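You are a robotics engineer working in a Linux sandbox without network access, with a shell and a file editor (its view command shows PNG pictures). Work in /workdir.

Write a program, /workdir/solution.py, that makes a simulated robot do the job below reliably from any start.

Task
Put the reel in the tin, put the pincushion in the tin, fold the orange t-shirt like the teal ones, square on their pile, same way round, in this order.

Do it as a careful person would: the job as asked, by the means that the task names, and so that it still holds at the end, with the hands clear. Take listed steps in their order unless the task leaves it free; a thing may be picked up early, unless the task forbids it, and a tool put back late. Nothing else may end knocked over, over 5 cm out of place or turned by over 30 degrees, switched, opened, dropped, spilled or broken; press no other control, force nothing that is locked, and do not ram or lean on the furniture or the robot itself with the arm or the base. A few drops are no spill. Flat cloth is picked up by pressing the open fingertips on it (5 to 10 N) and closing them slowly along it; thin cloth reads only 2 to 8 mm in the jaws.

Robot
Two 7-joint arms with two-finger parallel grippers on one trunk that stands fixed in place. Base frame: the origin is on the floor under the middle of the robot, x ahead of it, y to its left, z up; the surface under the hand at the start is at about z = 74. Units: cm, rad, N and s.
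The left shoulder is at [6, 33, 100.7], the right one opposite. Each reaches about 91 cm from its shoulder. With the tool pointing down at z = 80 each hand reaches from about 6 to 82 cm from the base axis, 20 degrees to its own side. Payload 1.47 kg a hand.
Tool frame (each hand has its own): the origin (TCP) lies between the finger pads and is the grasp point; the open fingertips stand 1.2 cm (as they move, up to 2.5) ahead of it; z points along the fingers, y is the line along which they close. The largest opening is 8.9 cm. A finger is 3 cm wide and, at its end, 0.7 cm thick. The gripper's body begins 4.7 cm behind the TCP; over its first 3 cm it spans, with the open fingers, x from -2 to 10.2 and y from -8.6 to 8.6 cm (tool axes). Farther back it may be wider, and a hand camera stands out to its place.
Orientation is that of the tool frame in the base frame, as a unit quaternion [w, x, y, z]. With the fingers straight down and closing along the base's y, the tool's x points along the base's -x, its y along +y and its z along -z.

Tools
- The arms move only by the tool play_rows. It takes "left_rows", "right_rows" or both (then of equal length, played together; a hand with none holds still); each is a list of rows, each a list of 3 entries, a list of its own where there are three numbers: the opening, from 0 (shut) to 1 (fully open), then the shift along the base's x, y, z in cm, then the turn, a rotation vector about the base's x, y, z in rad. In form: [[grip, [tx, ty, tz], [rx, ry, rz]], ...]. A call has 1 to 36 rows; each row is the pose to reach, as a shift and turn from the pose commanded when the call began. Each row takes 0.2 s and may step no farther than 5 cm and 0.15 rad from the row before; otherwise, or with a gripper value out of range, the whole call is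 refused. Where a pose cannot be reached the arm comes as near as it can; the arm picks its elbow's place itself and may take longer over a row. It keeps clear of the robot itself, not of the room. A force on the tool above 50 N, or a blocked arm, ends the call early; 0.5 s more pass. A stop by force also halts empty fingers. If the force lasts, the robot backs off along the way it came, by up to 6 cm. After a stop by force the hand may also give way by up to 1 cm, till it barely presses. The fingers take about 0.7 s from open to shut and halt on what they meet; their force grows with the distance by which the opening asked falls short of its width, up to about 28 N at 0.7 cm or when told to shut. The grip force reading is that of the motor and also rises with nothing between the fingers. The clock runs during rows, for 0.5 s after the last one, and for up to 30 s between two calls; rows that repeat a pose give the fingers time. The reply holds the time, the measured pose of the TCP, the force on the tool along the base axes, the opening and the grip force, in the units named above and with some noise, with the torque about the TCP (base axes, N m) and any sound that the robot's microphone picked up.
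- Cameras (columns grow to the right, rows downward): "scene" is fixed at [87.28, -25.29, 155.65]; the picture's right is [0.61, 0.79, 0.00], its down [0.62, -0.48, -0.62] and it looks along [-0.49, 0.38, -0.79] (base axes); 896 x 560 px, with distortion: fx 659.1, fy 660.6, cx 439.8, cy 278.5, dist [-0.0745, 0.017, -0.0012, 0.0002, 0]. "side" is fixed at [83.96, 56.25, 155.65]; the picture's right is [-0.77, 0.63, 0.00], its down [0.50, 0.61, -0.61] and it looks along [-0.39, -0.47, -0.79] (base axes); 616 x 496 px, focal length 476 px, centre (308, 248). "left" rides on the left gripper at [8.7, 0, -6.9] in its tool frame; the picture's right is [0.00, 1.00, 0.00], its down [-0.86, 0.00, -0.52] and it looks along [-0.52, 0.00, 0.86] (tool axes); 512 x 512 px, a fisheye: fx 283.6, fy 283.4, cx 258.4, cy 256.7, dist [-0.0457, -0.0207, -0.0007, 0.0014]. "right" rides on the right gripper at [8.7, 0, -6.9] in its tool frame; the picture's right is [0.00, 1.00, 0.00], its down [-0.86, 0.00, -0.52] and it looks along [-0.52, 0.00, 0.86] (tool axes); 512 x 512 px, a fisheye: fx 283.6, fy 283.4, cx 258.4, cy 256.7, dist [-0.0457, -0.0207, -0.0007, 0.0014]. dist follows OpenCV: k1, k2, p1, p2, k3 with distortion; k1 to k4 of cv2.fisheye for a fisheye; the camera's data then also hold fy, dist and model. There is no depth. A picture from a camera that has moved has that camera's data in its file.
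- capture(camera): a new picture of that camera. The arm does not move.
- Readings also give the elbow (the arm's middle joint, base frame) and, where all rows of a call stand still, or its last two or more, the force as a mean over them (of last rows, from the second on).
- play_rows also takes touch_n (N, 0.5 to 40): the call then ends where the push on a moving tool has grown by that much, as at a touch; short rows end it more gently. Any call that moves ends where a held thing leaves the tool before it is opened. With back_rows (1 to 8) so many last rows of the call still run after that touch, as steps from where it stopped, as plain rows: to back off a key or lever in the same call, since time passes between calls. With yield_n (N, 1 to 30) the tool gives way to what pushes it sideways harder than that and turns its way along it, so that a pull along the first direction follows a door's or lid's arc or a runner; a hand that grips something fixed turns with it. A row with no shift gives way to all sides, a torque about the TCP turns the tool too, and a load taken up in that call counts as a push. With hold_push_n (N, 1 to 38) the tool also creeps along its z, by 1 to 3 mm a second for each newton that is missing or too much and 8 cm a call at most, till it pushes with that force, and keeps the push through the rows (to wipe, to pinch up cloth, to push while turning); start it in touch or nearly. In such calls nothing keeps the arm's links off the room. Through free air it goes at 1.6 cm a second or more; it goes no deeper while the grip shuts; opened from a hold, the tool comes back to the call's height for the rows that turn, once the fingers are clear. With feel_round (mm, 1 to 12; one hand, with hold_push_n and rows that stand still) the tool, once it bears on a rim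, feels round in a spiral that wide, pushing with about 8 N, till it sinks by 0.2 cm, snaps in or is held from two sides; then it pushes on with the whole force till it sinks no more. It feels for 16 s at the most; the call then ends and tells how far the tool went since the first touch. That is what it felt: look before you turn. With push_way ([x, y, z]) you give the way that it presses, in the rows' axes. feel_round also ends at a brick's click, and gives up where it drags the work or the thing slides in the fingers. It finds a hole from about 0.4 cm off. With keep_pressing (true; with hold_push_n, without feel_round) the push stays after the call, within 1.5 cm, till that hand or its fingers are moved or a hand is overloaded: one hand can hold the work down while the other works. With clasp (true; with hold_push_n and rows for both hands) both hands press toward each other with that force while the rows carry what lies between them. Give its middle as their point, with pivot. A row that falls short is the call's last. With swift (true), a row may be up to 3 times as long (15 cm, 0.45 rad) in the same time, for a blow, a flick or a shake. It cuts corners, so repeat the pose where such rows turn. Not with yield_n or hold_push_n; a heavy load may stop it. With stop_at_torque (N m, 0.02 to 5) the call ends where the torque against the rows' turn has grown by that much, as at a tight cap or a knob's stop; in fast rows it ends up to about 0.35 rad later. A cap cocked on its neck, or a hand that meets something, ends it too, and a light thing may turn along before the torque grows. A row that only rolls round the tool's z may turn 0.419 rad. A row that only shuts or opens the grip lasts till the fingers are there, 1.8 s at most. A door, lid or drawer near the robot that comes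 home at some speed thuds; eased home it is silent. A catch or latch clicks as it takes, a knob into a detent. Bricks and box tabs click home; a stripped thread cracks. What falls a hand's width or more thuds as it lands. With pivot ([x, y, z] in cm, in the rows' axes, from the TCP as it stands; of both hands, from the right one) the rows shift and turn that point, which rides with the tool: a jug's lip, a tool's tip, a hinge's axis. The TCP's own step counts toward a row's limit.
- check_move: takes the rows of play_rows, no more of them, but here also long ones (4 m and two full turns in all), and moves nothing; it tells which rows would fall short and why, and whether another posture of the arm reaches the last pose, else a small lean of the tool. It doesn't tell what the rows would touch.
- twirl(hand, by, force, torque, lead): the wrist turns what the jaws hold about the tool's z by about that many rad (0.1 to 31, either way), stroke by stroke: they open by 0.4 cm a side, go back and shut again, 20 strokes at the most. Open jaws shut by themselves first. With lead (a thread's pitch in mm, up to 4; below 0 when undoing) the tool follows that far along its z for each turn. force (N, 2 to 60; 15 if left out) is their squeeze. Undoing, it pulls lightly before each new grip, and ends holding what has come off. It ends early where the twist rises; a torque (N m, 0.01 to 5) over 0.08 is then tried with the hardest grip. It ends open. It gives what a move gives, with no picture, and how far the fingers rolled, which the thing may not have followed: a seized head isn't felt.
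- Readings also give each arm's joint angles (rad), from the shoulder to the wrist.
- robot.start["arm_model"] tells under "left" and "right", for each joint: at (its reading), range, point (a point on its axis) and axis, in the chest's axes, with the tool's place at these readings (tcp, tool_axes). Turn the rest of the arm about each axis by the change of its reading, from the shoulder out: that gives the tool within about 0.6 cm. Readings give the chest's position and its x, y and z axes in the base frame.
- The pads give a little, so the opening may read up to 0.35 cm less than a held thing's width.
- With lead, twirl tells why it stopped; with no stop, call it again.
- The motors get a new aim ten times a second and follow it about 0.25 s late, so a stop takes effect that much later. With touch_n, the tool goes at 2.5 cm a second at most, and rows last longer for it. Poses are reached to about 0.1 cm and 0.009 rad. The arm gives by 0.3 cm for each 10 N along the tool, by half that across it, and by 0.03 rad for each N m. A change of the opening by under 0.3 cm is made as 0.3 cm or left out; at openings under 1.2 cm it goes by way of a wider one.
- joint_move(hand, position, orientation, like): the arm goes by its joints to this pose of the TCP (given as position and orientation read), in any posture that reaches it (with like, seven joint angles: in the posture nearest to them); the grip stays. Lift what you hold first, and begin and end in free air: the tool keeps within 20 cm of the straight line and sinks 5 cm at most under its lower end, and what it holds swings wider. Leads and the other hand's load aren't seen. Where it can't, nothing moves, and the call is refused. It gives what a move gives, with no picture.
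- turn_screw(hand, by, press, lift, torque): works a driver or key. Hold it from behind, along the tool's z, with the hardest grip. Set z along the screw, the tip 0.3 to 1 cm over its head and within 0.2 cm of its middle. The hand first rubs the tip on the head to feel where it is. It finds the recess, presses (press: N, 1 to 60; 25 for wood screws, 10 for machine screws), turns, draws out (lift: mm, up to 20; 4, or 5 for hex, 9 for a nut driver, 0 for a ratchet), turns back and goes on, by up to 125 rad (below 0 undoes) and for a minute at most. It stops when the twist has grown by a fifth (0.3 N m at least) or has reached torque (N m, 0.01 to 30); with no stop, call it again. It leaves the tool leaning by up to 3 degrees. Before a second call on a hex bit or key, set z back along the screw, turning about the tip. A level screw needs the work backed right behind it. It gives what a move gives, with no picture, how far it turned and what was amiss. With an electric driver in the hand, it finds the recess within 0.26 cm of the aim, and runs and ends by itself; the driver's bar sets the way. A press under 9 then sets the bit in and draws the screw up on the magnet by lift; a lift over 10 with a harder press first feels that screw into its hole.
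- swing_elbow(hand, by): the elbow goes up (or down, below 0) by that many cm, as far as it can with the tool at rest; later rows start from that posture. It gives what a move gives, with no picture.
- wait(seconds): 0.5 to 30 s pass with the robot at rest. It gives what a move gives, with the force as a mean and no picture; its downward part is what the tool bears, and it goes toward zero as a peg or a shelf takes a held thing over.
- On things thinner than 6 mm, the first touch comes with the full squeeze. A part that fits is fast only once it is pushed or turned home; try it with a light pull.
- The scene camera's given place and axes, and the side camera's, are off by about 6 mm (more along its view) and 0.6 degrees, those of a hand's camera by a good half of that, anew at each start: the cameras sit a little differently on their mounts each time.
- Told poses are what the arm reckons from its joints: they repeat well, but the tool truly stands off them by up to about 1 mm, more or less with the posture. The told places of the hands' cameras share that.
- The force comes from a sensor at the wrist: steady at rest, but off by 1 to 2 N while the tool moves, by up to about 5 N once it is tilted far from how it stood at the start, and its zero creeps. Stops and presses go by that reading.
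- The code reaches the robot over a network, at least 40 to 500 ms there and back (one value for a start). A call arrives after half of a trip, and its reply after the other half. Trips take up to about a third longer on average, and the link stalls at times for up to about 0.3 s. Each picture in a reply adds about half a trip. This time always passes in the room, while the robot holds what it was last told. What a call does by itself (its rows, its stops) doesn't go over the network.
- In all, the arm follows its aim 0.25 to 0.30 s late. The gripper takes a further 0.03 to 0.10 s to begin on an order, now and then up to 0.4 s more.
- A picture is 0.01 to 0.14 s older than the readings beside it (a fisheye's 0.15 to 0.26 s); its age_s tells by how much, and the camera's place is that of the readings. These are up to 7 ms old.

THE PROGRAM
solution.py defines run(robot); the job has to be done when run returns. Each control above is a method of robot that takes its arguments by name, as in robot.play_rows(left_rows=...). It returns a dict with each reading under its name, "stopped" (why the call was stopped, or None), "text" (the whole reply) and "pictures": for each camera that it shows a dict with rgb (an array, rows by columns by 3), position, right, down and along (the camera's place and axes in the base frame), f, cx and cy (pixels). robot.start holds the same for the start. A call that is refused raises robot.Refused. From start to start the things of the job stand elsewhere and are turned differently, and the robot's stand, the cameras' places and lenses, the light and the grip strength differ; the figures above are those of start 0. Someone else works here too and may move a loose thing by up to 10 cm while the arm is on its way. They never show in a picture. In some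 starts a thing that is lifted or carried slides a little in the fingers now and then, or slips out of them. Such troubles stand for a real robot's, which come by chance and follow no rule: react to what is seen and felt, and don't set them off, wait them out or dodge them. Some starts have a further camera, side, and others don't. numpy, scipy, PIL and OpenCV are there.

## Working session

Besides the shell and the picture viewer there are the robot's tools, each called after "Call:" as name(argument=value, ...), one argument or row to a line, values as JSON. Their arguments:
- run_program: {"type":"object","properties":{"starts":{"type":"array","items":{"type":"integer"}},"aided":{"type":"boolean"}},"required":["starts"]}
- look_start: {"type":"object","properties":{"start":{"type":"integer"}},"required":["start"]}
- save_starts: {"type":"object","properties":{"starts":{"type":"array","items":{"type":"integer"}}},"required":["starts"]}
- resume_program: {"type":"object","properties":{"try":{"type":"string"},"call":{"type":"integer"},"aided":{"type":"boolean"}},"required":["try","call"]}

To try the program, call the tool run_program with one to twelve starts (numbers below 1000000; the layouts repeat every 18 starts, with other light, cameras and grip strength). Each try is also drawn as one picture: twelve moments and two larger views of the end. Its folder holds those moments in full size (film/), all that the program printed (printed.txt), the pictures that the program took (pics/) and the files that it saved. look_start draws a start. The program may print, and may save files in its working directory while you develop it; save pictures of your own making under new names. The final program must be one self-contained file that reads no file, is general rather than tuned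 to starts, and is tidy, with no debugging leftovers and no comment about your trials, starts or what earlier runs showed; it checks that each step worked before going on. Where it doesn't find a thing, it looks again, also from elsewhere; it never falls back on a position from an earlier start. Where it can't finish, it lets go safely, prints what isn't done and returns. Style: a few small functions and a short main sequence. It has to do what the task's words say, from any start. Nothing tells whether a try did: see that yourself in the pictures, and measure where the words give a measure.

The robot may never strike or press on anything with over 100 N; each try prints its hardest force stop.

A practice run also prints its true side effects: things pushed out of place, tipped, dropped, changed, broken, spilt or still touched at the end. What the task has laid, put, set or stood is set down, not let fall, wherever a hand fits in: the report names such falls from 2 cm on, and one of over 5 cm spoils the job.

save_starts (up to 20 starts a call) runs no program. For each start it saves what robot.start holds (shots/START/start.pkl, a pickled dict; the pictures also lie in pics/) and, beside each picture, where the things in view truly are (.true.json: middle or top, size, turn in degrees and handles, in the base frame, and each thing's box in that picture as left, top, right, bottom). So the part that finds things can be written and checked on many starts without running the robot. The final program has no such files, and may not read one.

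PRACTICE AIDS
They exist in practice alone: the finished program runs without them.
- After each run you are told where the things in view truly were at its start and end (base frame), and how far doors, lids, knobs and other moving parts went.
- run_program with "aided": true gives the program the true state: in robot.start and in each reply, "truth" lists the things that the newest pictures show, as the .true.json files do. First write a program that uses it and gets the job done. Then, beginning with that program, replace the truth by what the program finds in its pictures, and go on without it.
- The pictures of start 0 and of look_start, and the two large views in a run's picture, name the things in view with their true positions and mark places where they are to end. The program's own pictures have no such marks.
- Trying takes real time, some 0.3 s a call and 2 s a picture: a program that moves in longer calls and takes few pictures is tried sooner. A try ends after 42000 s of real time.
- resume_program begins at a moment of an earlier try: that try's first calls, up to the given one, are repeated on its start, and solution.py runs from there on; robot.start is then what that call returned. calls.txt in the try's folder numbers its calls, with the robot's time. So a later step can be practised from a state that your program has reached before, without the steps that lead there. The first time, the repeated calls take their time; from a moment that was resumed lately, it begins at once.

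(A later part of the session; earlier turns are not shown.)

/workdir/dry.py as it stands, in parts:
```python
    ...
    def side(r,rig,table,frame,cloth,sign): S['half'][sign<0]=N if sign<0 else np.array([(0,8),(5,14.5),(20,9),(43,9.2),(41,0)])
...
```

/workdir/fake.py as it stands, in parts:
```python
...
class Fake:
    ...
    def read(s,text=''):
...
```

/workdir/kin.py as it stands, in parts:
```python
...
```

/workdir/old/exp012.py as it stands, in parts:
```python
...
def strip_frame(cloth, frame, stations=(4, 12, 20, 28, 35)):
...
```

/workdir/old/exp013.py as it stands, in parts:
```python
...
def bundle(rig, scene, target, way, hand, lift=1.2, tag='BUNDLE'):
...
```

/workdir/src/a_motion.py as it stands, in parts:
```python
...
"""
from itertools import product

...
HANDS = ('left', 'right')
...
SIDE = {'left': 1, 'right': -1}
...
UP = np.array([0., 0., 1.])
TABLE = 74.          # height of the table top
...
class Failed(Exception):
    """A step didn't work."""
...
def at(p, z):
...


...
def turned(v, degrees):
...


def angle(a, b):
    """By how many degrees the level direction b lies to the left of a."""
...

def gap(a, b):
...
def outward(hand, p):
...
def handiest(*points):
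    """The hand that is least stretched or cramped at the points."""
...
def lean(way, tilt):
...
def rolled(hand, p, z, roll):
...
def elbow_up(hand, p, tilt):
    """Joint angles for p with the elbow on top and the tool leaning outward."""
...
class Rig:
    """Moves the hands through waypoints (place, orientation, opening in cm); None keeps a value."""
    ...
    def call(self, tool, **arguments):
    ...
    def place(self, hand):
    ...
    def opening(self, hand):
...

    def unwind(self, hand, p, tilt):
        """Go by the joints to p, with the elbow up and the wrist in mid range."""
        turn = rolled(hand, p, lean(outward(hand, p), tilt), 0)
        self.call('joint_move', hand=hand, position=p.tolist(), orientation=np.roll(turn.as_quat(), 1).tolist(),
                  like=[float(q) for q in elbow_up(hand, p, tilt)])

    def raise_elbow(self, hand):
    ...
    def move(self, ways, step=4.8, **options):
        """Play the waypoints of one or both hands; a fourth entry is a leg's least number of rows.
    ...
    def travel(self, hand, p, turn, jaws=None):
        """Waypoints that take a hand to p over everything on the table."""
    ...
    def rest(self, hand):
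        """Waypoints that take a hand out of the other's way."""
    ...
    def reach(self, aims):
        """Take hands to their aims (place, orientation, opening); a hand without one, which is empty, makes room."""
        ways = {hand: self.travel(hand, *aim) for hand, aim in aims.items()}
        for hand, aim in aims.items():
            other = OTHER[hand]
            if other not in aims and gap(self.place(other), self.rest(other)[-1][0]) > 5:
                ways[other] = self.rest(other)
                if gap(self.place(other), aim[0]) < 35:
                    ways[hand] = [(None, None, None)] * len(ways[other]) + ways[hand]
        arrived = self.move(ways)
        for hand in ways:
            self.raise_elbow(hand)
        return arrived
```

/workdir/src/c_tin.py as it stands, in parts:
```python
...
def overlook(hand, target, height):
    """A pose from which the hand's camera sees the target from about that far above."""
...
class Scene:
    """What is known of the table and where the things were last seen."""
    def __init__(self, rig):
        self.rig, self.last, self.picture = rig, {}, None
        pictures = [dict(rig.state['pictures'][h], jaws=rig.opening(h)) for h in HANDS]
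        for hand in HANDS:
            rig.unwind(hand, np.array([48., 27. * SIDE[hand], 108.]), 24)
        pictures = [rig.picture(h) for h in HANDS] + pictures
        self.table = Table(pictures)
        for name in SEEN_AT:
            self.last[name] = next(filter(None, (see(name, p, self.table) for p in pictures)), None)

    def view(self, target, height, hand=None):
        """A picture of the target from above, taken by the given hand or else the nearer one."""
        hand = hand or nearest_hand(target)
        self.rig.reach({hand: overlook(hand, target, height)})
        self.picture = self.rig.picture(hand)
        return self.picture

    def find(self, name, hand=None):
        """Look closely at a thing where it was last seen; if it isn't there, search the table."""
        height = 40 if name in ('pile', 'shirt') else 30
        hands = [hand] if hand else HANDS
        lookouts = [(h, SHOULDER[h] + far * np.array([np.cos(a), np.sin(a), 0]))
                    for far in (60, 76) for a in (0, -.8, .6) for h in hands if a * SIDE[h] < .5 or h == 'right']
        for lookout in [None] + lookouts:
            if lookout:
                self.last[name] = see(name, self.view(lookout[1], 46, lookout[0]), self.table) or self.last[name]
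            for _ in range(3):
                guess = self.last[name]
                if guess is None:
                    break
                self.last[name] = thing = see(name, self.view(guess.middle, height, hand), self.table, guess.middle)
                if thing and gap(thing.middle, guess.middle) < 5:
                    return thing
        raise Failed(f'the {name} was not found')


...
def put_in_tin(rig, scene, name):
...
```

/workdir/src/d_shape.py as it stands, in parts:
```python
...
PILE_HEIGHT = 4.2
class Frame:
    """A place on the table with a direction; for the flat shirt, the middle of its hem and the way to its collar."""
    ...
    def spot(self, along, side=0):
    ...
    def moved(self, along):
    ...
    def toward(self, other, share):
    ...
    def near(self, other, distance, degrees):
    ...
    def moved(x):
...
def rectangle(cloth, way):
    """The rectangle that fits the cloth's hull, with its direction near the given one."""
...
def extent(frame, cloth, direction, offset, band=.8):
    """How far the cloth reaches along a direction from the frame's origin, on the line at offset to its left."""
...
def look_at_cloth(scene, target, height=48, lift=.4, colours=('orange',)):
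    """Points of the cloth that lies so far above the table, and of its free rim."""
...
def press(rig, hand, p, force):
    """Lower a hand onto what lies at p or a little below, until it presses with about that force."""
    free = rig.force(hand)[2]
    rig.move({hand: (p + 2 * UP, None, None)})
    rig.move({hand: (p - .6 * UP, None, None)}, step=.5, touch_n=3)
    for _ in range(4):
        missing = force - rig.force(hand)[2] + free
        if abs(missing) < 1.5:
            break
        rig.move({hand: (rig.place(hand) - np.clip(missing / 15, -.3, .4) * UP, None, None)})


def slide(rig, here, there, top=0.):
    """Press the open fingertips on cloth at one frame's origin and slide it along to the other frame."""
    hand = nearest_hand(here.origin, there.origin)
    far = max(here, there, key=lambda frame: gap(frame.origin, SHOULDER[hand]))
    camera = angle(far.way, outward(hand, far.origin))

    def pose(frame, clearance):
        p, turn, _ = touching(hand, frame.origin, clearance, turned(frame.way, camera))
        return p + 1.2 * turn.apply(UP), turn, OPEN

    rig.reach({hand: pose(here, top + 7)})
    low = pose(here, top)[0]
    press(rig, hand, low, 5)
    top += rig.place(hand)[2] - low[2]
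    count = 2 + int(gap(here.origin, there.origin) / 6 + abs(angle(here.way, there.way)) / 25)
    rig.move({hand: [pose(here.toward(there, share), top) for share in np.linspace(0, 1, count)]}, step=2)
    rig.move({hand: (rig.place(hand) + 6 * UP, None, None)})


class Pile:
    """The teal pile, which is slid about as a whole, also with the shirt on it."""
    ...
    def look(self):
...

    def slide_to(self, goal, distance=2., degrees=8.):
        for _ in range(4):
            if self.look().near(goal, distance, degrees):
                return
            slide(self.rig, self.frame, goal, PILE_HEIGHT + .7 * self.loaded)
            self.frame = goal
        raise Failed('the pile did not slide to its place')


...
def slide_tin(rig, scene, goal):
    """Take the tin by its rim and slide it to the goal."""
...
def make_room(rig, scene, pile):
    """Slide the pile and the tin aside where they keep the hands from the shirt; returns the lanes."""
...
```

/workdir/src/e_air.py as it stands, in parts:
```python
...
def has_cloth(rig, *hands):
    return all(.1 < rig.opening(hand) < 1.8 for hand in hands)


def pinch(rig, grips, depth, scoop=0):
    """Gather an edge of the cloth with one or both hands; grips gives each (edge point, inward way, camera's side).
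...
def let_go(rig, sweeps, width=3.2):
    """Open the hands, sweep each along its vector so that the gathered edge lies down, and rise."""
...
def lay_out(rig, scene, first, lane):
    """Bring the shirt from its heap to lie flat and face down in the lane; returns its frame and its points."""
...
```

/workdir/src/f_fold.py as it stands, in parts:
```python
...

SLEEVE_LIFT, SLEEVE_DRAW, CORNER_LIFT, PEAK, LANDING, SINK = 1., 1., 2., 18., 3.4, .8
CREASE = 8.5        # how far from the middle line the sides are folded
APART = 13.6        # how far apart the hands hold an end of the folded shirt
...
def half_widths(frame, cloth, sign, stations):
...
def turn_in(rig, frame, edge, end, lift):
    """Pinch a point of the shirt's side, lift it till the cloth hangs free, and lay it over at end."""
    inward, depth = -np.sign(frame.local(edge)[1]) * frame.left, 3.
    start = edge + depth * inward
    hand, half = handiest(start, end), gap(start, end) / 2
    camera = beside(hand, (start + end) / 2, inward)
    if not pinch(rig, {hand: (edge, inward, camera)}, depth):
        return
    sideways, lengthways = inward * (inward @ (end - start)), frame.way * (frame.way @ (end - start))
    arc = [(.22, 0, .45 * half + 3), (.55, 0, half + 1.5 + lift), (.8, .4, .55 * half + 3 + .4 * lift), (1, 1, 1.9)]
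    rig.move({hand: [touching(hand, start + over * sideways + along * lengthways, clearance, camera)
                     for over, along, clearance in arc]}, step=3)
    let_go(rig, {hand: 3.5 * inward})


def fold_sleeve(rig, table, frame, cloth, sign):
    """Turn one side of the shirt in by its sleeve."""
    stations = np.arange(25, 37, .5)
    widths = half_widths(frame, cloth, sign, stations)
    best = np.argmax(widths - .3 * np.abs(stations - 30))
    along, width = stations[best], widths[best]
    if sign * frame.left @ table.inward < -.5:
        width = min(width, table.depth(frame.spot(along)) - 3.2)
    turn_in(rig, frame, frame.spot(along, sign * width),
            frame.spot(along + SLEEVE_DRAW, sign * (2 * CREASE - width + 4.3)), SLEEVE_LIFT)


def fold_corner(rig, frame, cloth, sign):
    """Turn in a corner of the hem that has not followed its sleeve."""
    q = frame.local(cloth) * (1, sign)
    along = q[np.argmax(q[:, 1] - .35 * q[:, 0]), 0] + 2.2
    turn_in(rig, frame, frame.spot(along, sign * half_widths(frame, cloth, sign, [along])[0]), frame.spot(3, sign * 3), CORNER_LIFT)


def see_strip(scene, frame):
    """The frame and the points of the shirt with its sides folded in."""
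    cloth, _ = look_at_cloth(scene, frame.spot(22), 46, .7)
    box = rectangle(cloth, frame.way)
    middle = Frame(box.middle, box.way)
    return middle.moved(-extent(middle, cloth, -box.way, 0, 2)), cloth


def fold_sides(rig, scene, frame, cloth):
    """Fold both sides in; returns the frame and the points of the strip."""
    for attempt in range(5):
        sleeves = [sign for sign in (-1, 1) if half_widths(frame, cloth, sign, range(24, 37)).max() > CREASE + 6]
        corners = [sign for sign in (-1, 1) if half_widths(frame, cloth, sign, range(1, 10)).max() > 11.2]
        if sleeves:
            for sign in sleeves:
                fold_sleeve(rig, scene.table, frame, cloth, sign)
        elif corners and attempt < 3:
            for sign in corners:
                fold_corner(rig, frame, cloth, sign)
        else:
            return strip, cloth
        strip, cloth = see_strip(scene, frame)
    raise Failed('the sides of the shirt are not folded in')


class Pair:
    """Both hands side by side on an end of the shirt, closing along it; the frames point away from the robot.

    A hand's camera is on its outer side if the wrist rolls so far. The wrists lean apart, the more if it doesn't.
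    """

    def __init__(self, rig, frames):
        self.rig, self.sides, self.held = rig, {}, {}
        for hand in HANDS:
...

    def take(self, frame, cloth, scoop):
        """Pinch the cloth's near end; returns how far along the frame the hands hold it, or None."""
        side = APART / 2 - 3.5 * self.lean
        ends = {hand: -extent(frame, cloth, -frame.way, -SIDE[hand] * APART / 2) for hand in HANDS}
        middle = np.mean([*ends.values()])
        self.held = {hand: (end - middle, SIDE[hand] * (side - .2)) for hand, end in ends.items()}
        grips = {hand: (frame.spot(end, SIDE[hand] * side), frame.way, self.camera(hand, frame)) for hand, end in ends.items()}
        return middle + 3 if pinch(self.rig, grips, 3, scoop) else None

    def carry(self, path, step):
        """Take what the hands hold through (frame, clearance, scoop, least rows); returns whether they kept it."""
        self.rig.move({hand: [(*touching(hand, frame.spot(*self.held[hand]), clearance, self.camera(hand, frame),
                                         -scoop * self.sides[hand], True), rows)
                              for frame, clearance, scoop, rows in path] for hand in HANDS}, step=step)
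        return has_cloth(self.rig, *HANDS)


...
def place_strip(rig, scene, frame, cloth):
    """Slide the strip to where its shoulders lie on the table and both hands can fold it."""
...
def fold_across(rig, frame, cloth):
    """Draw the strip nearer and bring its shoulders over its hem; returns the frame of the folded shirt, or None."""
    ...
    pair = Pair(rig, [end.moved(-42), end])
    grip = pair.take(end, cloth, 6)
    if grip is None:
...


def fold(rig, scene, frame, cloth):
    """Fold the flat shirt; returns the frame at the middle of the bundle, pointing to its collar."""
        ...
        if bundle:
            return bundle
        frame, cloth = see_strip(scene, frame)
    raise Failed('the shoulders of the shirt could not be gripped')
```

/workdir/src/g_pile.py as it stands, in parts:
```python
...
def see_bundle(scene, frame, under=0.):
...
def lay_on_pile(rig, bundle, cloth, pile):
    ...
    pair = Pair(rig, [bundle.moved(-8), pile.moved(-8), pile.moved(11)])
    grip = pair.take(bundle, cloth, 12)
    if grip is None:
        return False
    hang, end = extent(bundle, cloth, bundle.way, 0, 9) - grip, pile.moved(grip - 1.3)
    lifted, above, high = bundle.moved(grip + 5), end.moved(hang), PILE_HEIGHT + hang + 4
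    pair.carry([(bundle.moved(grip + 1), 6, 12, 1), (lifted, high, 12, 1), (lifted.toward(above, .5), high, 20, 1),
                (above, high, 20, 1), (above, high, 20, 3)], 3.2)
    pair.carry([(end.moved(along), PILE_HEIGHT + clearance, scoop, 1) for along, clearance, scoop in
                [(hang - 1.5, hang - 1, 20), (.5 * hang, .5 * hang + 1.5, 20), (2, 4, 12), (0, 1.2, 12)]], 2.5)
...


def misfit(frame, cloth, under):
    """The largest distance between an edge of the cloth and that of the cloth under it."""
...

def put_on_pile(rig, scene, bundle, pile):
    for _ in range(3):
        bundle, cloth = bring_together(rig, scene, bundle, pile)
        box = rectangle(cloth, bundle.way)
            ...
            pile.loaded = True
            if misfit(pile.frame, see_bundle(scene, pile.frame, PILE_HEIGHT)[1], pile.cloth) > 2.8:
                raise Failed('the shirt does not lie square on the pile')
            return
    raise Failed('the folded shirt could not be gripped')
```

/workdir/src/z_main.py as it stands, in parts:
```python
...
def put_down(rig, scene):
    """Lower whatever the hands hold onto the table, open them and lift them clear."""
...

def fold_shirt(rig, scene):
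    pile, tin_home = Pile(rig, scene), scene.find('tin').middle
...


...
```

View /workdir/view/a.png

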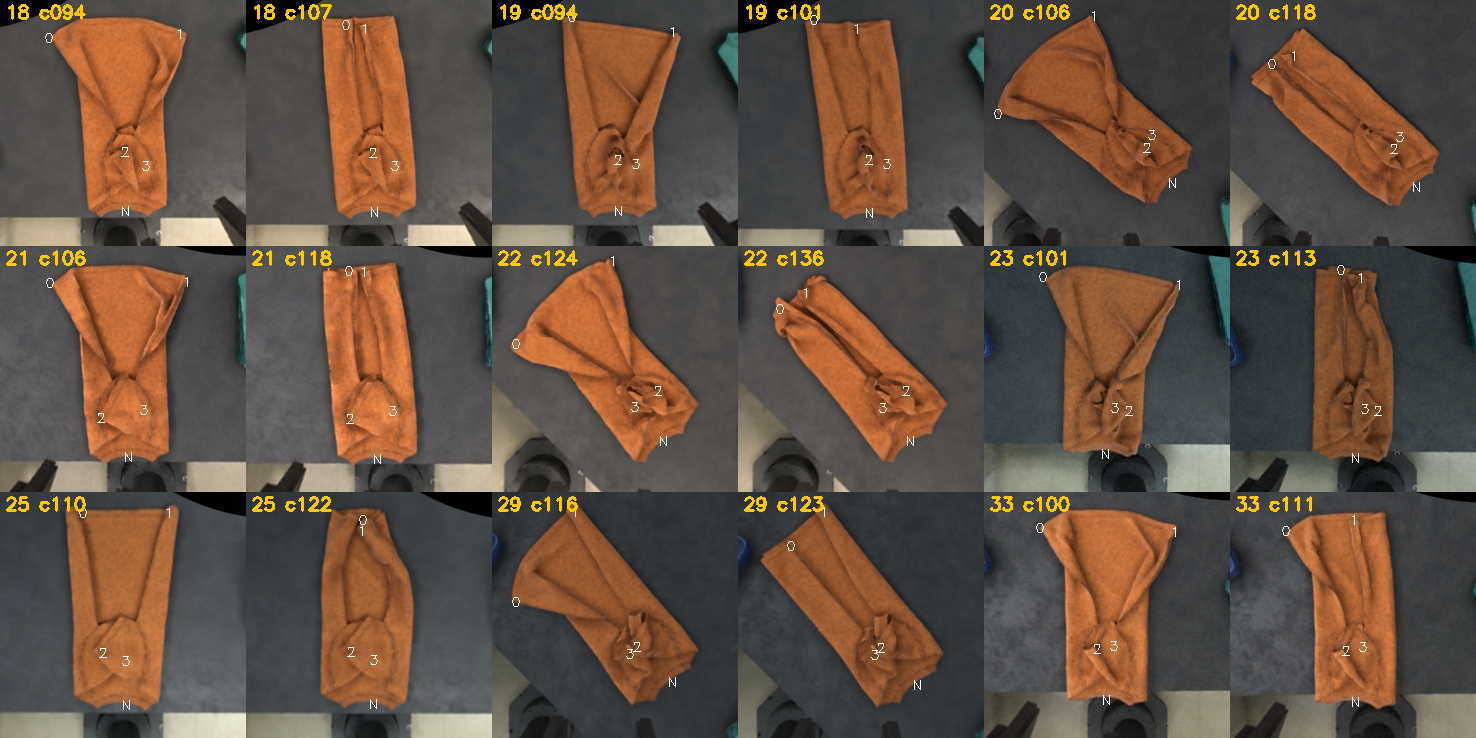

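```bash
cd /workdir; cat runs/01[467]_start*/log.txt | grep -o ' o=0\.[0-2][0-9]*' | sort | uniq -c | awk '{printf "%s:%s ", $2,$1}'; echo; grep -A12 'M grip True \[0.11' runs/017_start27/log.txt | grep -o '^#[0-9]* \|o=[0-9.]*' | tr '\n' ' '; echo; cat fake.py | head -120; cat dry.py
```

```text
o=0.0:18 o=0.08:4 o=0.11:1 o=0.15:9 o=0.17:5 o=0.19:21 o=0.2:35 o=0.21:2 o=0.22:4 o=0.23:24 o=0.24:87 o=0.25:52 o=0.26:1 o=0.27:42 o=0.28:77 o=0.29:39 
#151  o=0.08 o=0.36 #152  #153  o=0.08 o=0.32 #154  #155  o=0.08 o=0.36 #156  #157  o=0.08 o=0.32 #158  
"""offline stand-in: DLS IK, synthetic pictures of flat polygons"""
import numpy as np, pickle, cv2, copy
from scipy.spatial.transform import Rotation as Rot
import kin
LIM=np.array(kin.M['left']['range'])
def ik(h,q,p,R,iters=12):
    q=np.array(q,float)
    for i in range(iters):
        t,A,pts,ax=kin.fk(h,q)
        e=np.r_[(p-t)/100,.3*Rot.from_matrix(R@A.T).as_rotvec()]
        J=np.r_[np.cross(ax,(t-pts)/100).T,.3*ax.T]
        Ji=J.T@np.linalg.inv(J@J.T+2e-4*np.eye(6))
        g=np.zeros(7);g[2]=-.03*q[2]
        near=np.maximum(q-(LIM[:,1]-.4),0)+np.minimum(q-(LIM[:,0]+.4),0);g-=.3*near
        d=Ji@e+(np.eye(7)-Ji@J)@g
        q=np.clip(q+d*min(1,.25/abs(d).max()),LIM[:,0],LIM[:,1])
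        if i>2 and np.linalg.norm(e)<5e-4:break
    t,A,pts,ax=kin.fk(h,q)
    return q,np.linalg.norm(t-p),Rot.from_matrix(R@A.T).magnitude()
def seg(a,b,c,d):
    s=np.linspace(0,1,9)[:,None];P=a+(b-a)*s;Q=c+(d-c)*s
    return np.linalg.norm(P[:,None]-Q[None],axis=-1).min()
def links(h,q):
    t,A,pts,ax=kin.fk(h,q);w=t-24.7*A[:,2]-7.6*(pts[6]-pts[5]-((pts[6]-pts[5])@A[:,2])*A[:,2])/7.6
    el=pts[3];f=t-24.7*A[:,2]
    return [(pts[1],el,6),(el,pts[5],5),(pts[5],f,5),(f,t-6*A[:,2],5.5),(t-6*A[:,2],t,2.5),(t-7*A[:,2],t-7*A[:,2]+10*A[:,0],2.5)]
class Fake:
    class Refused(Exception):pass
    def __init__(s,i,verbose=True):
        D=pickle.load(open(f'/workdir/shots/{i}/start.pkl','rb'));s.start=D;s.v=verbose
        s.q={h:np.array(D[h+'_joint angles']) for h in('left','right')};s.g={h:1. for h in s.q};s.t=0;s.held=.3;s.paint=None;s.truth=None;s.bad=[]
        s.cmd={h:kin.fk(h,s.q[h])[:2] for h in s.q}
    def read(s,text=''):
        r={'clock':s.t,'stopped':None,'text':text,'truth':s.truth,'pictures':{}}
        for h in s.q:
            t,A,pts,ax=kin.fk(h,s.q[h])
            r.update({h+'_position':t.tolist(),h+'_orientation':np.roll(Rot.from_matrix(A).as_quat(),1).tolist(),h+'_opening':max(s.g[h]*8.88,s.held),h+'_contact_force':[0,0,0],h+'_joint angles':s.q[h].tolist(),h+'_elbow':pts[3].tolist(),h+'_finger_force':0})
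        return r
    def play_rows(s,left_rows=None,right_rows=None,**o):
        rows={h:r for h,r in(('left',left_rows),('right',right_rows)) if r};n=len(next(iter(rows.values())));assert 1<=n<=36 and all(len(r)==n for r in rows.values())
        base=dict(s.cmd);msg=[];Q={h:[] for h in rows};dmin=(99,);k3=3 if o.get('swift') else 1
        for k in range(n):
            for h,r in rows.items():
                g,d,w=r[k];p=base[h][0]+d;R=Rot.from_rotvec(w).as_matrix()@base[h][1]
                assert np.linalg.norm(p-s.cmd[h][0])<=5.001*k3,'step';assert Rot.from_matrix(R@s.cmd[h][1].T).magnitude()<=.1501*k3,'turn'
                q,ep,er=ik(h,s.q[h],p,R,25);jump=abs(q-s.q[h]).max();s.q[h]=q;s.cmd[h]=(p,R);s.g[h]=g;Q[h].append(q)
                if ep>.5 or er>.04:msg.append(f'{h} short row {k} {ep:.1f} {er:.2f}')
                if jump>.5:msg.append(f'{h} jump {jump:.1f} row {k}')
            A,B=links('left',s.q['left']),links('right',s.q['right'])
            dmin=min(dmin,min((seg(a,b,c,d)-r1-r2,i,j,k) for i,(a,b,r1) in enumerate(A) for j,(c,d,r2) in enumerate(B)))
        s.t+=.2*n+.5
        if msg and __import__('os').environ.get('Q'): print({h:np.round(Q[h],1) for h in Q})
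        for h in rows:
            q=np.array(Q[h])
            if abs(q[:,2]).max()>.8 or q[:,3].max()>2.8 or q[:,5].min()<-1 or abs(q[:,4]).max()>1.5 or abs(q[:,6]).max()>2.7:
                msg.append(f'{h} q3 {abs(q[:,2]).max():.1f} q4 {q[:,3].max():.2f} q5 {abs(q[:,4]).max():.1f} q6 {q[:,5].min():.1f} q7 {abs(q[:,6]).max():.1f}')
        if dmin[0]<1.5:msg.append(f'arms {dmin[0]:.0f} L{dmin[1]} R{dmin[2]} row{dmin[3]}')
        return s.read('\n'.join('!! '+m for m in msg[:2]+msg[2:][-2:]))
    def joint_move(s,hand,position,orientation,like=None):
        R=Rot.from_quat(np.roll(orientation,-1)).as_matrix();s.q[hand]=ik(hand,like,np.array(position),R,50)[0];s.cmd[hand]=(np.array(position),R);s.t+=3;return s.read()
    def swing_elbow(s,hand,by): s.t+=1;return s.read('!! swing')
    def wait(s,seconds): s.t+=seconds;return s.read()
    def capture(s,camera):
        c=dict(s.start['pictures'][camera])
        if camera in s.q:
            t,A,_,_=kin.fk(camera,s.q[camera]);c.update(position=(t+A@[8.7,0,-6.9]).tolist(),right=(A@[0,1,0]).tolist(),down=(A@[-.857,0,-.515]).tolist(),along=(A@[-.515,0,.857]).tolist())
        im=np.full_like(c['rgb'],70)
        from cam import project
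        for P,col in (s.paint() if s.paint else []):
            P=np.array(P,float);P=np.concatenate([np.linspace(a,b,12) for a,b in zip(P,np.roll(P,-1,0))]);u,v=project(c,P);ok=u>-900
            if ok.sum()>2:cv2.fillPoly(im,[np.stack([u,v],1)[ok].round().astype('i4')],col)
        c['rgb']=im;return {'pictures':{camera:c},'truth':s.truth,'text':''}
import sys,os,pickle,numpy as np
sys.path.insert(0,'/workdir');D=f'/tmp/dry{os.getpid()%1 if not os.environ.get("D") else os.environ["D"]}';os.makedirs(D,exist_ok=True);os.chdir(D)
from fake import Fake
import json,glob
L=pickle.load(open('/workdir/layouts.pkl','rb'))
src=open('/workdir/solution.py').read();V=os.environ.get('V')
for i in map(int,sys.argv[1:]):
    G={};exec(compile(src,'solution.py','exec'),G);o=L[i];R=Fake(i);Frame=G['Frame'];at=G['at']
    tb=G['Table'].__new__(G['Table']);tb.inward=o['inward'];tb.near=o['near'];tb.left=G['across'](tb.inward);G['Table']=lambda p:tb
    things={n:G['Thing'](*o[n]) for n in('tin','pile')};G['put_in_tin']=lambda *a:None
    if things['pile'].way@tb.inward<0: things['pile'].way=-things['pile'].way
    sh=[t for f in glob.glob(f'/workdir/shots/{i}/pics/*.true.json') for t in json.load(open(f))['things'] if t['name'].startswith('orange')][0]
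    things['shirt']=G['Thing'](np.array(sh['centre']),tb.inward,20,20)
    import copy
    def find(s,n,hand=None):
        for k in things: s.last[k]=s.last.get(k) or copy.deepcopy(things[k])
        s.last[n]=copy.deepcopy(things[n]);s.view(things[n].middle,40,hand);return s.last[n]
    G['Scene'].find=find;G['see']=lambda n,*a,**k:copy.deepcopy(things.get(n))
    S={'f':None,'poly':np.array(sh['corners']),'half':None,'z':.5}
    def wrap(name,after=None,before=None):
        f=G[name]
        def g(*a,**k):
            if before: before(*a,**k)
            r=f(*a,**k)
            if after: after(r,*a,**k)
            return r
        G[name]=g
    def paint():
        pl=things['pile'];T=[(np.array([pl.middle*[1,1,0]+[0,0,78]+pl.way*a*11.4+G['across'](pl.way)*b*9.4 for a,b in((1,1),(1,-1),(-1,-1),(-1,1))]),(60,170,160))]
        if S['f'] is None: return T+[(S['poly'],(200,100,40))]
        l,r=S['half'];P=np.array([S['f'].spot(a,b)+[0,0,S['z']] for a,b in np.concatenate([l,r[::-1]*(1,-1)])])
        return T+[(P,(200,100,40))]
    R.paint=paint
    def rel(f): return f'(s{f.origin@tb.left:.0f} d{tb.depth(f.origin):.0f} a{G["angle"](tb.inward,f.way):.0f})'
    def tin_after(r,rig,scene,goal): print('  tin',(at(goal-things['tin'].middle,0)@np.array([tb.left,tb.inward]).T).round(0));things['tin'].middle=goal.copy()
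    wrap('slide_tin',tin_after)
    def lanes(r,scene): S['first'],S['lane']=r;print('  lanes',rel(r[0]),rel(r[1]),'short',G['shortfall'](r[1]),'pile',rel(Frame(things['pile'].middle,things['pile'].way)))
    wrap('choose_lanes',lanes)
    def ff(scene,toward=None):
        if toward is not None: return S['first'].spot(39,0),toward
        scene.find('shirt');s=np.array(sh['own_corners'][3]);w=G['level'](s-sh['centre']);return at(s,75)-w*.5,w
    G['find_flap']=ff
    def tip_before(rig,top): S['f']=None;S['poly']=[top,top+[-5,8,-30],top+[-1,-1,-39],top+[3,-8,-30]]
    wrap('lowest_tip',lambda r,*a:V and print('  tip err',None if r is None else (r-S['poly'][2]).round(1)),tip_before)
    F=G['FLAT'];N=np.array([(0,9.8),(43,9.2),(41,0)]);B=np.array([(-11,9.8),(11,9.3)])
    def opened(r,rig,scene,lane,toward):
        far=max(d for d in range(1,32) if G['stretch'](Frame(lane.spot(45.5,2.5),tb.inward).moved(d).reversed(),0,45)<88 or d==1)
        S['f']=Frame(lane.spot(45.5-min(far-8,22)-0,-2),G['turned'](lane.way,5));h=np.array([(0,15.5),(14,16),(16,22),(20,20)]);S['half']=[h,h]
    wrap('open_by_sleeves',opened)
    def laid(r,rig,corners,now,lane): S['f']=Frame(lane.spot(G['shortfall'](lane)+.6,.5),G['turned'](lane.way,2));S['half']=[F,F]
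    wrap('lay_by_hem',laid)
    tb.free_to_right=lambda *a:{3:33,8:33,7:33,14:33}.get(i,24)
    def slid(r,rig,here,there,top=0):
        if top>3: things['pile']=G['Thing'](there.spot(*here.local(things['pile'].middle)),G['turned'](things['pile'].way,.95*G['angle'](here.way,there.way)),22.9,18.9)
        if top<3 or top>4.5: q=here.local(S['f'].origin);S['f']=Frame(there.spot(*q),G['turned'](S['f'].way,.95*G['angle'](here.way,there.way)))
        print('  slide',top,rel(here),rel(there))
    wrap('slide',slid)
    def side(r,rig,table,frame,cloth,sign): S['half'][sign<0]=N if sign<0 else np.array([(0,8),(5,14.5),(20,9),(43,9.2),(41,0)])
    wrap('fold_sleeve',side)
    def corner(r,rig,frame,cloth,sign): S['half'][sign<0]=N
    wrap('fold_corner',corner)
    def acr(r,rig,frame,cloth): print('  across',rel(frame),'pull',round(G['pull_in'](frame)),rel(r));S['f']=r;S['half']=[B,B];S['z']=1.2
    wrap('fold_across',acr)
    def drawn(r,rig,frame,cloth,pile): S['f']=Frame(pile.spot(*S.get('off',(0,0))),pile.way);S['z']=5.4;print('  lay',rel(frame),rel(pile),'space',round(G['space'](frame.box(),pile.box()),1),'radii',[round(G['stretch'](f.reversed(),a,13.6)) for f,a in((frame,8),(pile,-11),(pile,8))])
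    wrap('lay_on_pile',drawn)
    print('==',i)
    G['run'](R);G['LOG'].flush();print('  t',round(R.t))
    prev=''
    for l in open('log.txt'):
        if '!!' in l: print('   ',prev[:62].split('t=')[0],l.strip()[5:170])
        elif l[0]!='#' and 'TEXT' not in l and V: print('    ',l.strip())
        prev=l
```

```bash
cd /workdir; python3 - <<'E'
import re
def sub(f,a,b):
    s=open(f).read(); assert s.count(a)==1,(f,a,s.count(a)); open(f,'w').write(s.replace(a,b))
A,B,D,E_,F,G,Z=['src/'+n+'.py' for n in 'a_motion b_vision d_shape e_air f_fold g_pile z_main'.split()]

# posture
sub(A,'''    def unwind(self, hand, p, tilt):
        """Go by the joints to p, with the elbow up and the wrist in mid range."""
        turn = rolled(hand, p, lean(outward(hand, p), tilt), 0)
        self.call('joint_move', hand=hand, position=p.tolist(), orientation=np.roll(turn.as_quat(), 1).tolist(),
                  like=[float(q) for q in elbow_up(hand, p, tilt)])
''','''    def unwind(self):
        """Take both empty hands by the joints to where their elbows are up and their wrists in mid range."""
        low = [hand for hand in HANDS if self.place(hand)[2] < TABLE + 20]
        if low:
            self.move({hand: (at(self.place(hand), TABLE + 22), None, None) for hand in low})
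        for hand in HANDS:
            p = np.array([48., 27. * SIDE[hand], 108.])
            turn = rolled(hand, p, lean(outward(hand, p), 24), 0)
            self.call('joint_move', hand=hand, position=p.tolist(), orientation=np.roll(turn.as_quat(), 1).tolist(),
                      like=[float(q) for q in elbow_up(hand, p, 24)])

    def untwist(self):
        """Unwind if an upper arm has turned half round, since its elbow would then swing out to the side."""
        if all(self.jaws.values()) and any(abs(self.state[hand + '_joint angles'][2]) > 1.5 for hand in HANDS):
            with suppress(self.robot.Refused):
                self.unwind()
''')
sub(A,'from itertools import product','from contextlib import suppress\nfrom itertools import product')
sub(A,'''        ways = {hand: self.travel(hand, *aim) for hand, aim in aims.items()}
''','''        self.untwist()
        ways = {hand: self.travel(hand, *aim) for hand, aim in aims.items()}
''')
sub(B,'''        for hand in HANDS:
            rig.unwind(hand, np.array([48., 27. * SIDE[hand], 108.]), 24)
''','''        rig.unwind()
''')
sub(B,'''        self.rig.reach({hand: overlook(hand, target, height)})
''','''        aim = {hand: overlook(hand, target, height)}
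        if not self.rig.reach(aim):
            self.rig.reach(aim)
''')

# sliding
sub(D,'''    for _ in range(4):
        missing = force''','''    for _ in range(6):
        missing = force''')
sub(D,'def slide(rig, here, there, top=0.):','def slide(rig, here, there, top=0., force=5.):')
sub(D,'press(rig, hand, low, 5)','press(rig, hand, low, force)')
sub(D,'''    def slide_to(self, goal, distance=2., degrees=8.):
        for _ in range(4):
            if self.look().near(goal, distance, degrees):
                return
            slide(self.rig, self.frame, goal, PILE_HEIGHT + .7 * self.loaded)
            self.frame = goal
        raise Failed('the pile did not slide to its place')
''','''    def slide_to(self, goal, distance, degrees):
        """Returns whether the pile got so near the goal; a firm press keeps its layers from slipping on each other."""
        for _ in range(3):
            if self.look().near(goal, distance, degrees):
                return True
            slide(self.rig, self.frame, goal, PILE_HEIGHT + .7 * self.loaded, 12 if self.loaded else 7)
            self.frame = goal
        return self.look().near(goal, distance, degrees)

    def go_home(self):
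        """Slide the pile back, sparing it the last few degrees of the turn; returns whether it got there."""
        spared = np.clip(angle(self.home.way, self.frame.way), -6, 6)
        return self.slide_to(Frame(self.home.origin, turned(self.home.way, spared)), 2.8, 14)
''')
sub(D,'''    for _ in range(4):
        if gap(scene.find('tin').middle, home) < 1.5:
            return
        slide_tin(rig, scene, home)
    raise Failed('the tin is not back in its place')''','''    """Returns whether the tin is back in its place."""
    for _ in range(4):
        if gap(scene.find('tin').middle, home) < 1.5:
            return True
        slide_tin(rig, scene, home)
    return False''')
sub(E_,'.1 < rig.opening(hand) < 1.8','.06 < rig.opening(hand) < 1.8')

# folding
sub(F,'''SLEEVE_LIFT, SLEEVE_DRAW, CORNER_LIFT, PEAK, LANDING, SINK = 1., 1., 2., 18., 3.4, .8
CREASE = 8.5 ''','''SHOULDER_GRIP = 3.
CREASE = 8.3 ''')
sub(F,'''    """Pinch a point of the shirt's side, lift it till the cloth hangs free, and lay it over at end."""''',
'''    """Pinch a point of the shirt's side, lift it till the cloth hangs free and lay it over at end; False if missed."""''')
sub(F,'''    hand, half = handiest(start, end), gap(start, end) / 2
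''','''    hand, half = handiest(start, start + .3 * (end - start)), gap(start, end) / 2
''')
sub(F,'''depth):
        return
''','''depth):
        return False
''')
sub(F,'''    let_go(rig, {hand: 3.5 * inward})
''','''    let_go(rig, {hand: 3.5 * inward})
    return True
''')
sub(F,'''    turn_in(rig, frame, frame.spot(along, sign * width),
            frame.spot(along + SLEEVE_DRAW, sign * (2 * CREASE - width + 4.3)), SLEEVE_LIFT)
''','''    return turn_in(rig, frame, frame.spot(along, sign * width), frame.spot(along, sign * (2 * CREASE - width + 4.3)), 0)
''')
sub(F,'''    turn_in(rig, frame, frame.spot(along, sign * half_widths(frame, cloth, sign, [along])[0]), frame.spot(3, sign * 3), CORNER_LIFT)
''','''    width = half_widths(frame, cloth, sign, [along])[0]
    end = frame.spot(min(along, 3), sign * np.clip(17.2 - width, 3, 5))
    return turn_in(rig, frame, frame.spot(along, sign * width), end, 2)
''')
s=open(F).read()
a=s.index('    for attempt in range(5):\n        sleeves'); b=s.index('class Pair')
s=s[:a]+'''    folds = {-1: 0, 1: 0}
    for _ in range(9):
        sleeves = [sign for sign in folds if half_widths(frame, cloth, sign, range(24, 37)).max() > CREASE + 6]
        corners = [sign for sign in folds if half_widths(frame, cloth, sign, range(1, 10)).max() > 11.2 and folds[sign] < 2]
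        if not sleeves and not corners:
            return strip_frame(frame, cloth), cloth
        for sign in sleeves or corners:
            if not (fold_sleeve(rig, scene.table, frame, cloth, sign) if sleeves else fold_corner(rig, frame, cloth, sign)):
                break
            folds[sign] += not sleeves
        cloth = see_strip(scene, frame)[1]
    raise Failed('the sides of the shirt are not folded in')


'''+s[b:]
open(F,'w').write(s)
sub(F,'''def see_strip(scene, frame):
    """The frame and the points of the shirt with its sides folded in."""
    cloth, _ = look_at_cloth(scene, frame.spot(22), 46, .7)
    box = rectangle(cloth, frame.way)
    middle = Frame(box.middle, box.way)
    return middle.moved(-extent(middle, cloth, -box.way, 0, 2)), cloth
''','''def strip_frame(frame, cloth):
    """The frame of the shirt with its sides folded in, which lies about at the given frame."""
    box = rectangle(cloth, frame.way)
    middle = Frame(box.middle, box.way)
    return middle.moved(-extent(middle, cloth, -box.way, 0, 2))


def see_strip(scene, frame):
    cloth, _ = look_at_cloth(scene, frame.spot(22), 46, .7)
    return strip_frame(frame, cloth), cloth
''')
sub(F,'def take(self, frame, cloth, scoop):','def take(self, frame, cloth, depth, scoop):')
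sub(F,'return middle + 3 if pinch(self.rig, grips, 3, scoop) else None','return middle + depth if pinch(self.rig, grips, depth, scoop) else None')
sub(F,'''    def carry(self, path, step):
        """Take what the hands hold through (frame, clearance, scoop, least rows); returns whether they kept it."""''',
'''    def carry(self, path, step=3.2):
        """Take what the hands hold through (frame, clearance, scoop, least rows); returns whether they kept it."""''')
s=open(F).read()
a=s.index('    grip = pair.take(end, cloth, 6)'); b=s.index('def fold(rig')
s=s[:a]+'''    grip = pair.take(end, cloth, SHOULDER_GRIP, 6)
    if grip is None:
        return None
    back = grip - pull
    legs = [[(grip, 2), (back, 3)], [(.8 * back, 10.8), (.5 * back, 18)], [(.22 * back, 12.4)], [(0, 3.4)]]
    if not all(pair.carry([(end.moved(along), clearance, 0, 1) for along, clearance in leg]) for leg in legs):
        return None
    let_go(rig, dict.fromkeys(HANDS, 4 * end.way - .8 * UP))
    return end.moved(-8)


'''+s[b:]
open(F,'w').write(s)
sub(F,'''    for _ in range(3):
        frame, cloth = place_strip(rig, scene, frame, cloth)
''','''    for _ in range(4):
        box = rectangle(cloth, frame.way)
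        if box.length < 37 or box.width > 25:
            raise Failed('the sides of the shirt did not stay folded in')
        frame, cloth = place_strip(rig, scene, frame, cloth)
''')
sub(F,'''            return bundle
        frame, cloth''','''            return bundle
        put_down(rig, scene)
        frame, cloth''')

sub(G,'pair.take(bundle, cloth, 12)','pair.take(bundle, cloth, 3, 12)')
sub(G,'''    pair.carry([(bundle.moved(grip + 1), 6, 12, 1), (lifted, high, 12, 1), (lifted.toward(above, .5), high, 20, 1),
                (above, high, 20, 1), (above, high, 20, 3)], 3.2)
''','''    if not pair.carry([(bundle.moved(grip + 1), 6, 12, 1), (lifted, high, 12, 1), (lifted.toward(above, .5), high, 20, 1),
                       (above, high, 20, 1), (above, high, 20, 3)]):
        return False
''')
sub(G,'''            if misfit(pile.frame, see_bundle(scene, pile.frame, PILE_HEIGHT)[1], pile.cloth) > 2.8:
                raise Failed('the shirt does not lie square on the pile')
            return
''','''            return misfit(pile.frame, see_bundle(scene, pile.frame, PILE_HEIGHT)[1], pile.cloth) < 2.8
        put_down(rig, scene)
''')
sub(G,'''def put_on_pile(rig, scene, bundle, pile):
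    for _ in range(3):''','''def put_on_pile(rig, scene, bundle, pile):
    """Returns whether the shirt came to lie square on the pile."""
    for _ in range(4):''')
s=open(Z).read()
a=s.index('def fold_shirt')
s=s[:a]+'''def fold_shirt(rig, scene, pile):
    """Fold the shirt onto the pile, starting afresh once if it gets away; returns whether it lies square."""
    for tries_left in (1, 0):
        try:
            frame, cloth = lay_out(rig, scene, *make_room(rig, scene, pile))
            return put_on_pile(rig, scene, fold(rig, scene, frame, cloth), pile)
        except Failed:
            if pile.loaded or not tries_left:
                raise
            put_down(rig, scene)
            pile.go_home()


def fill_tin(rig, scene):
    for name in ('reel', 'pincushion'):
        put_in_tin(rig, scene, name)


def attempt(rig, scene, what, step, *arguments):
    """Run a step; where it doesn't work out, let go and say so."""
    try:
        if step(*arguments) is not False:
            return True
        print(f'Not done: {what}.')
    except (Failed, rig.robot.Refused) as trouble:
        print(f'Not done: {what} ({trouble}).')
        put_down(rig, scene)
    return False


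def run(robot):
    rig = Rig(robot)
    try:
        scene = Scene(rig)
        fill_tin(rig, scene)
        pile, tin_home = Pile(rig, scene), scene.find('tin').middle
    except (Failed, robot.Refused) as trouble:
        print(f'Not done: filling the tin and folding the shirt ({trouble}).')
        return
    attempt(rig, scene, 'folding the shirt square onto the pile', fold_shirt, rig, scene, pile)
    attempt(rig, scene, 'sliding the pile back', pile.go_home)
    attempt(rig, scene, 'sliding the tin back', return_tin, rig, scene, tin_home)
    attempt(rig, scene, 'keeping the reel and the pincushion in the tin', fill_tin, rig, scene)
    rig.move({hand: rig.rest(hand) for hand in HANDS})
'''
open(Z,'w').write(s)
E
grep -n 'opening(hand) > .1' src/*.py
```

```text
src/z_main.py:8:        if not rig.jaws[hand] and rig.opening(hand) > .1:Traceback (most recent call last):
  File "<stdin>", line 34, in <module>
  File "<stdin>", line 3, in sub
AssertionError: ('src/b_vision.py', '        for hand in HANDS:\n            rig.unwind(hand, np.array([48., 27. * SIDE[hand], 108.]), 24)\n', 0)
```

```bash
cd /workdir; grep -n -B3 -A3 'unwind' src/b_vision.py | cat -A | cut -c1-140; diff -q src/a_motion.py old/src017/a_motion.py; diff src/b_vision.py old/src017/b_vision.py
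```

```text
Files src/a_motion.py and old/src017/a_motion.py differ
```

```bash
cd /workdir; grep -n 'unwind\|^class Scene\|^def overlook' src/*.py; wc -l src/*.py; diff -rq src old/src017
```

```text
src/a_motion.py:246:    def unwind(self):
src/a_motion.py:261:                self.unwind()
src/c_tin.py:4:def overlook(hand, target, height):
src/c_tin.py:18:class Scene:
src/c_tin.py:25:            rig.unwind(hand, np.array([48., 27. * SIDE[hand], 108.]), 24)
  335 src/a_motion.py
  209 src/b_vision.py
  170 src/c_tin.py
  264 src/d_shape.py
   94 src/dbg.py
  249 src/e_air.py
  159 src/f_fold.py
   70 src/g_pile.py
   43 src/z_main.py
 1593 total
Files src/a_motion.py and old/src017/a_motion.py differ
```

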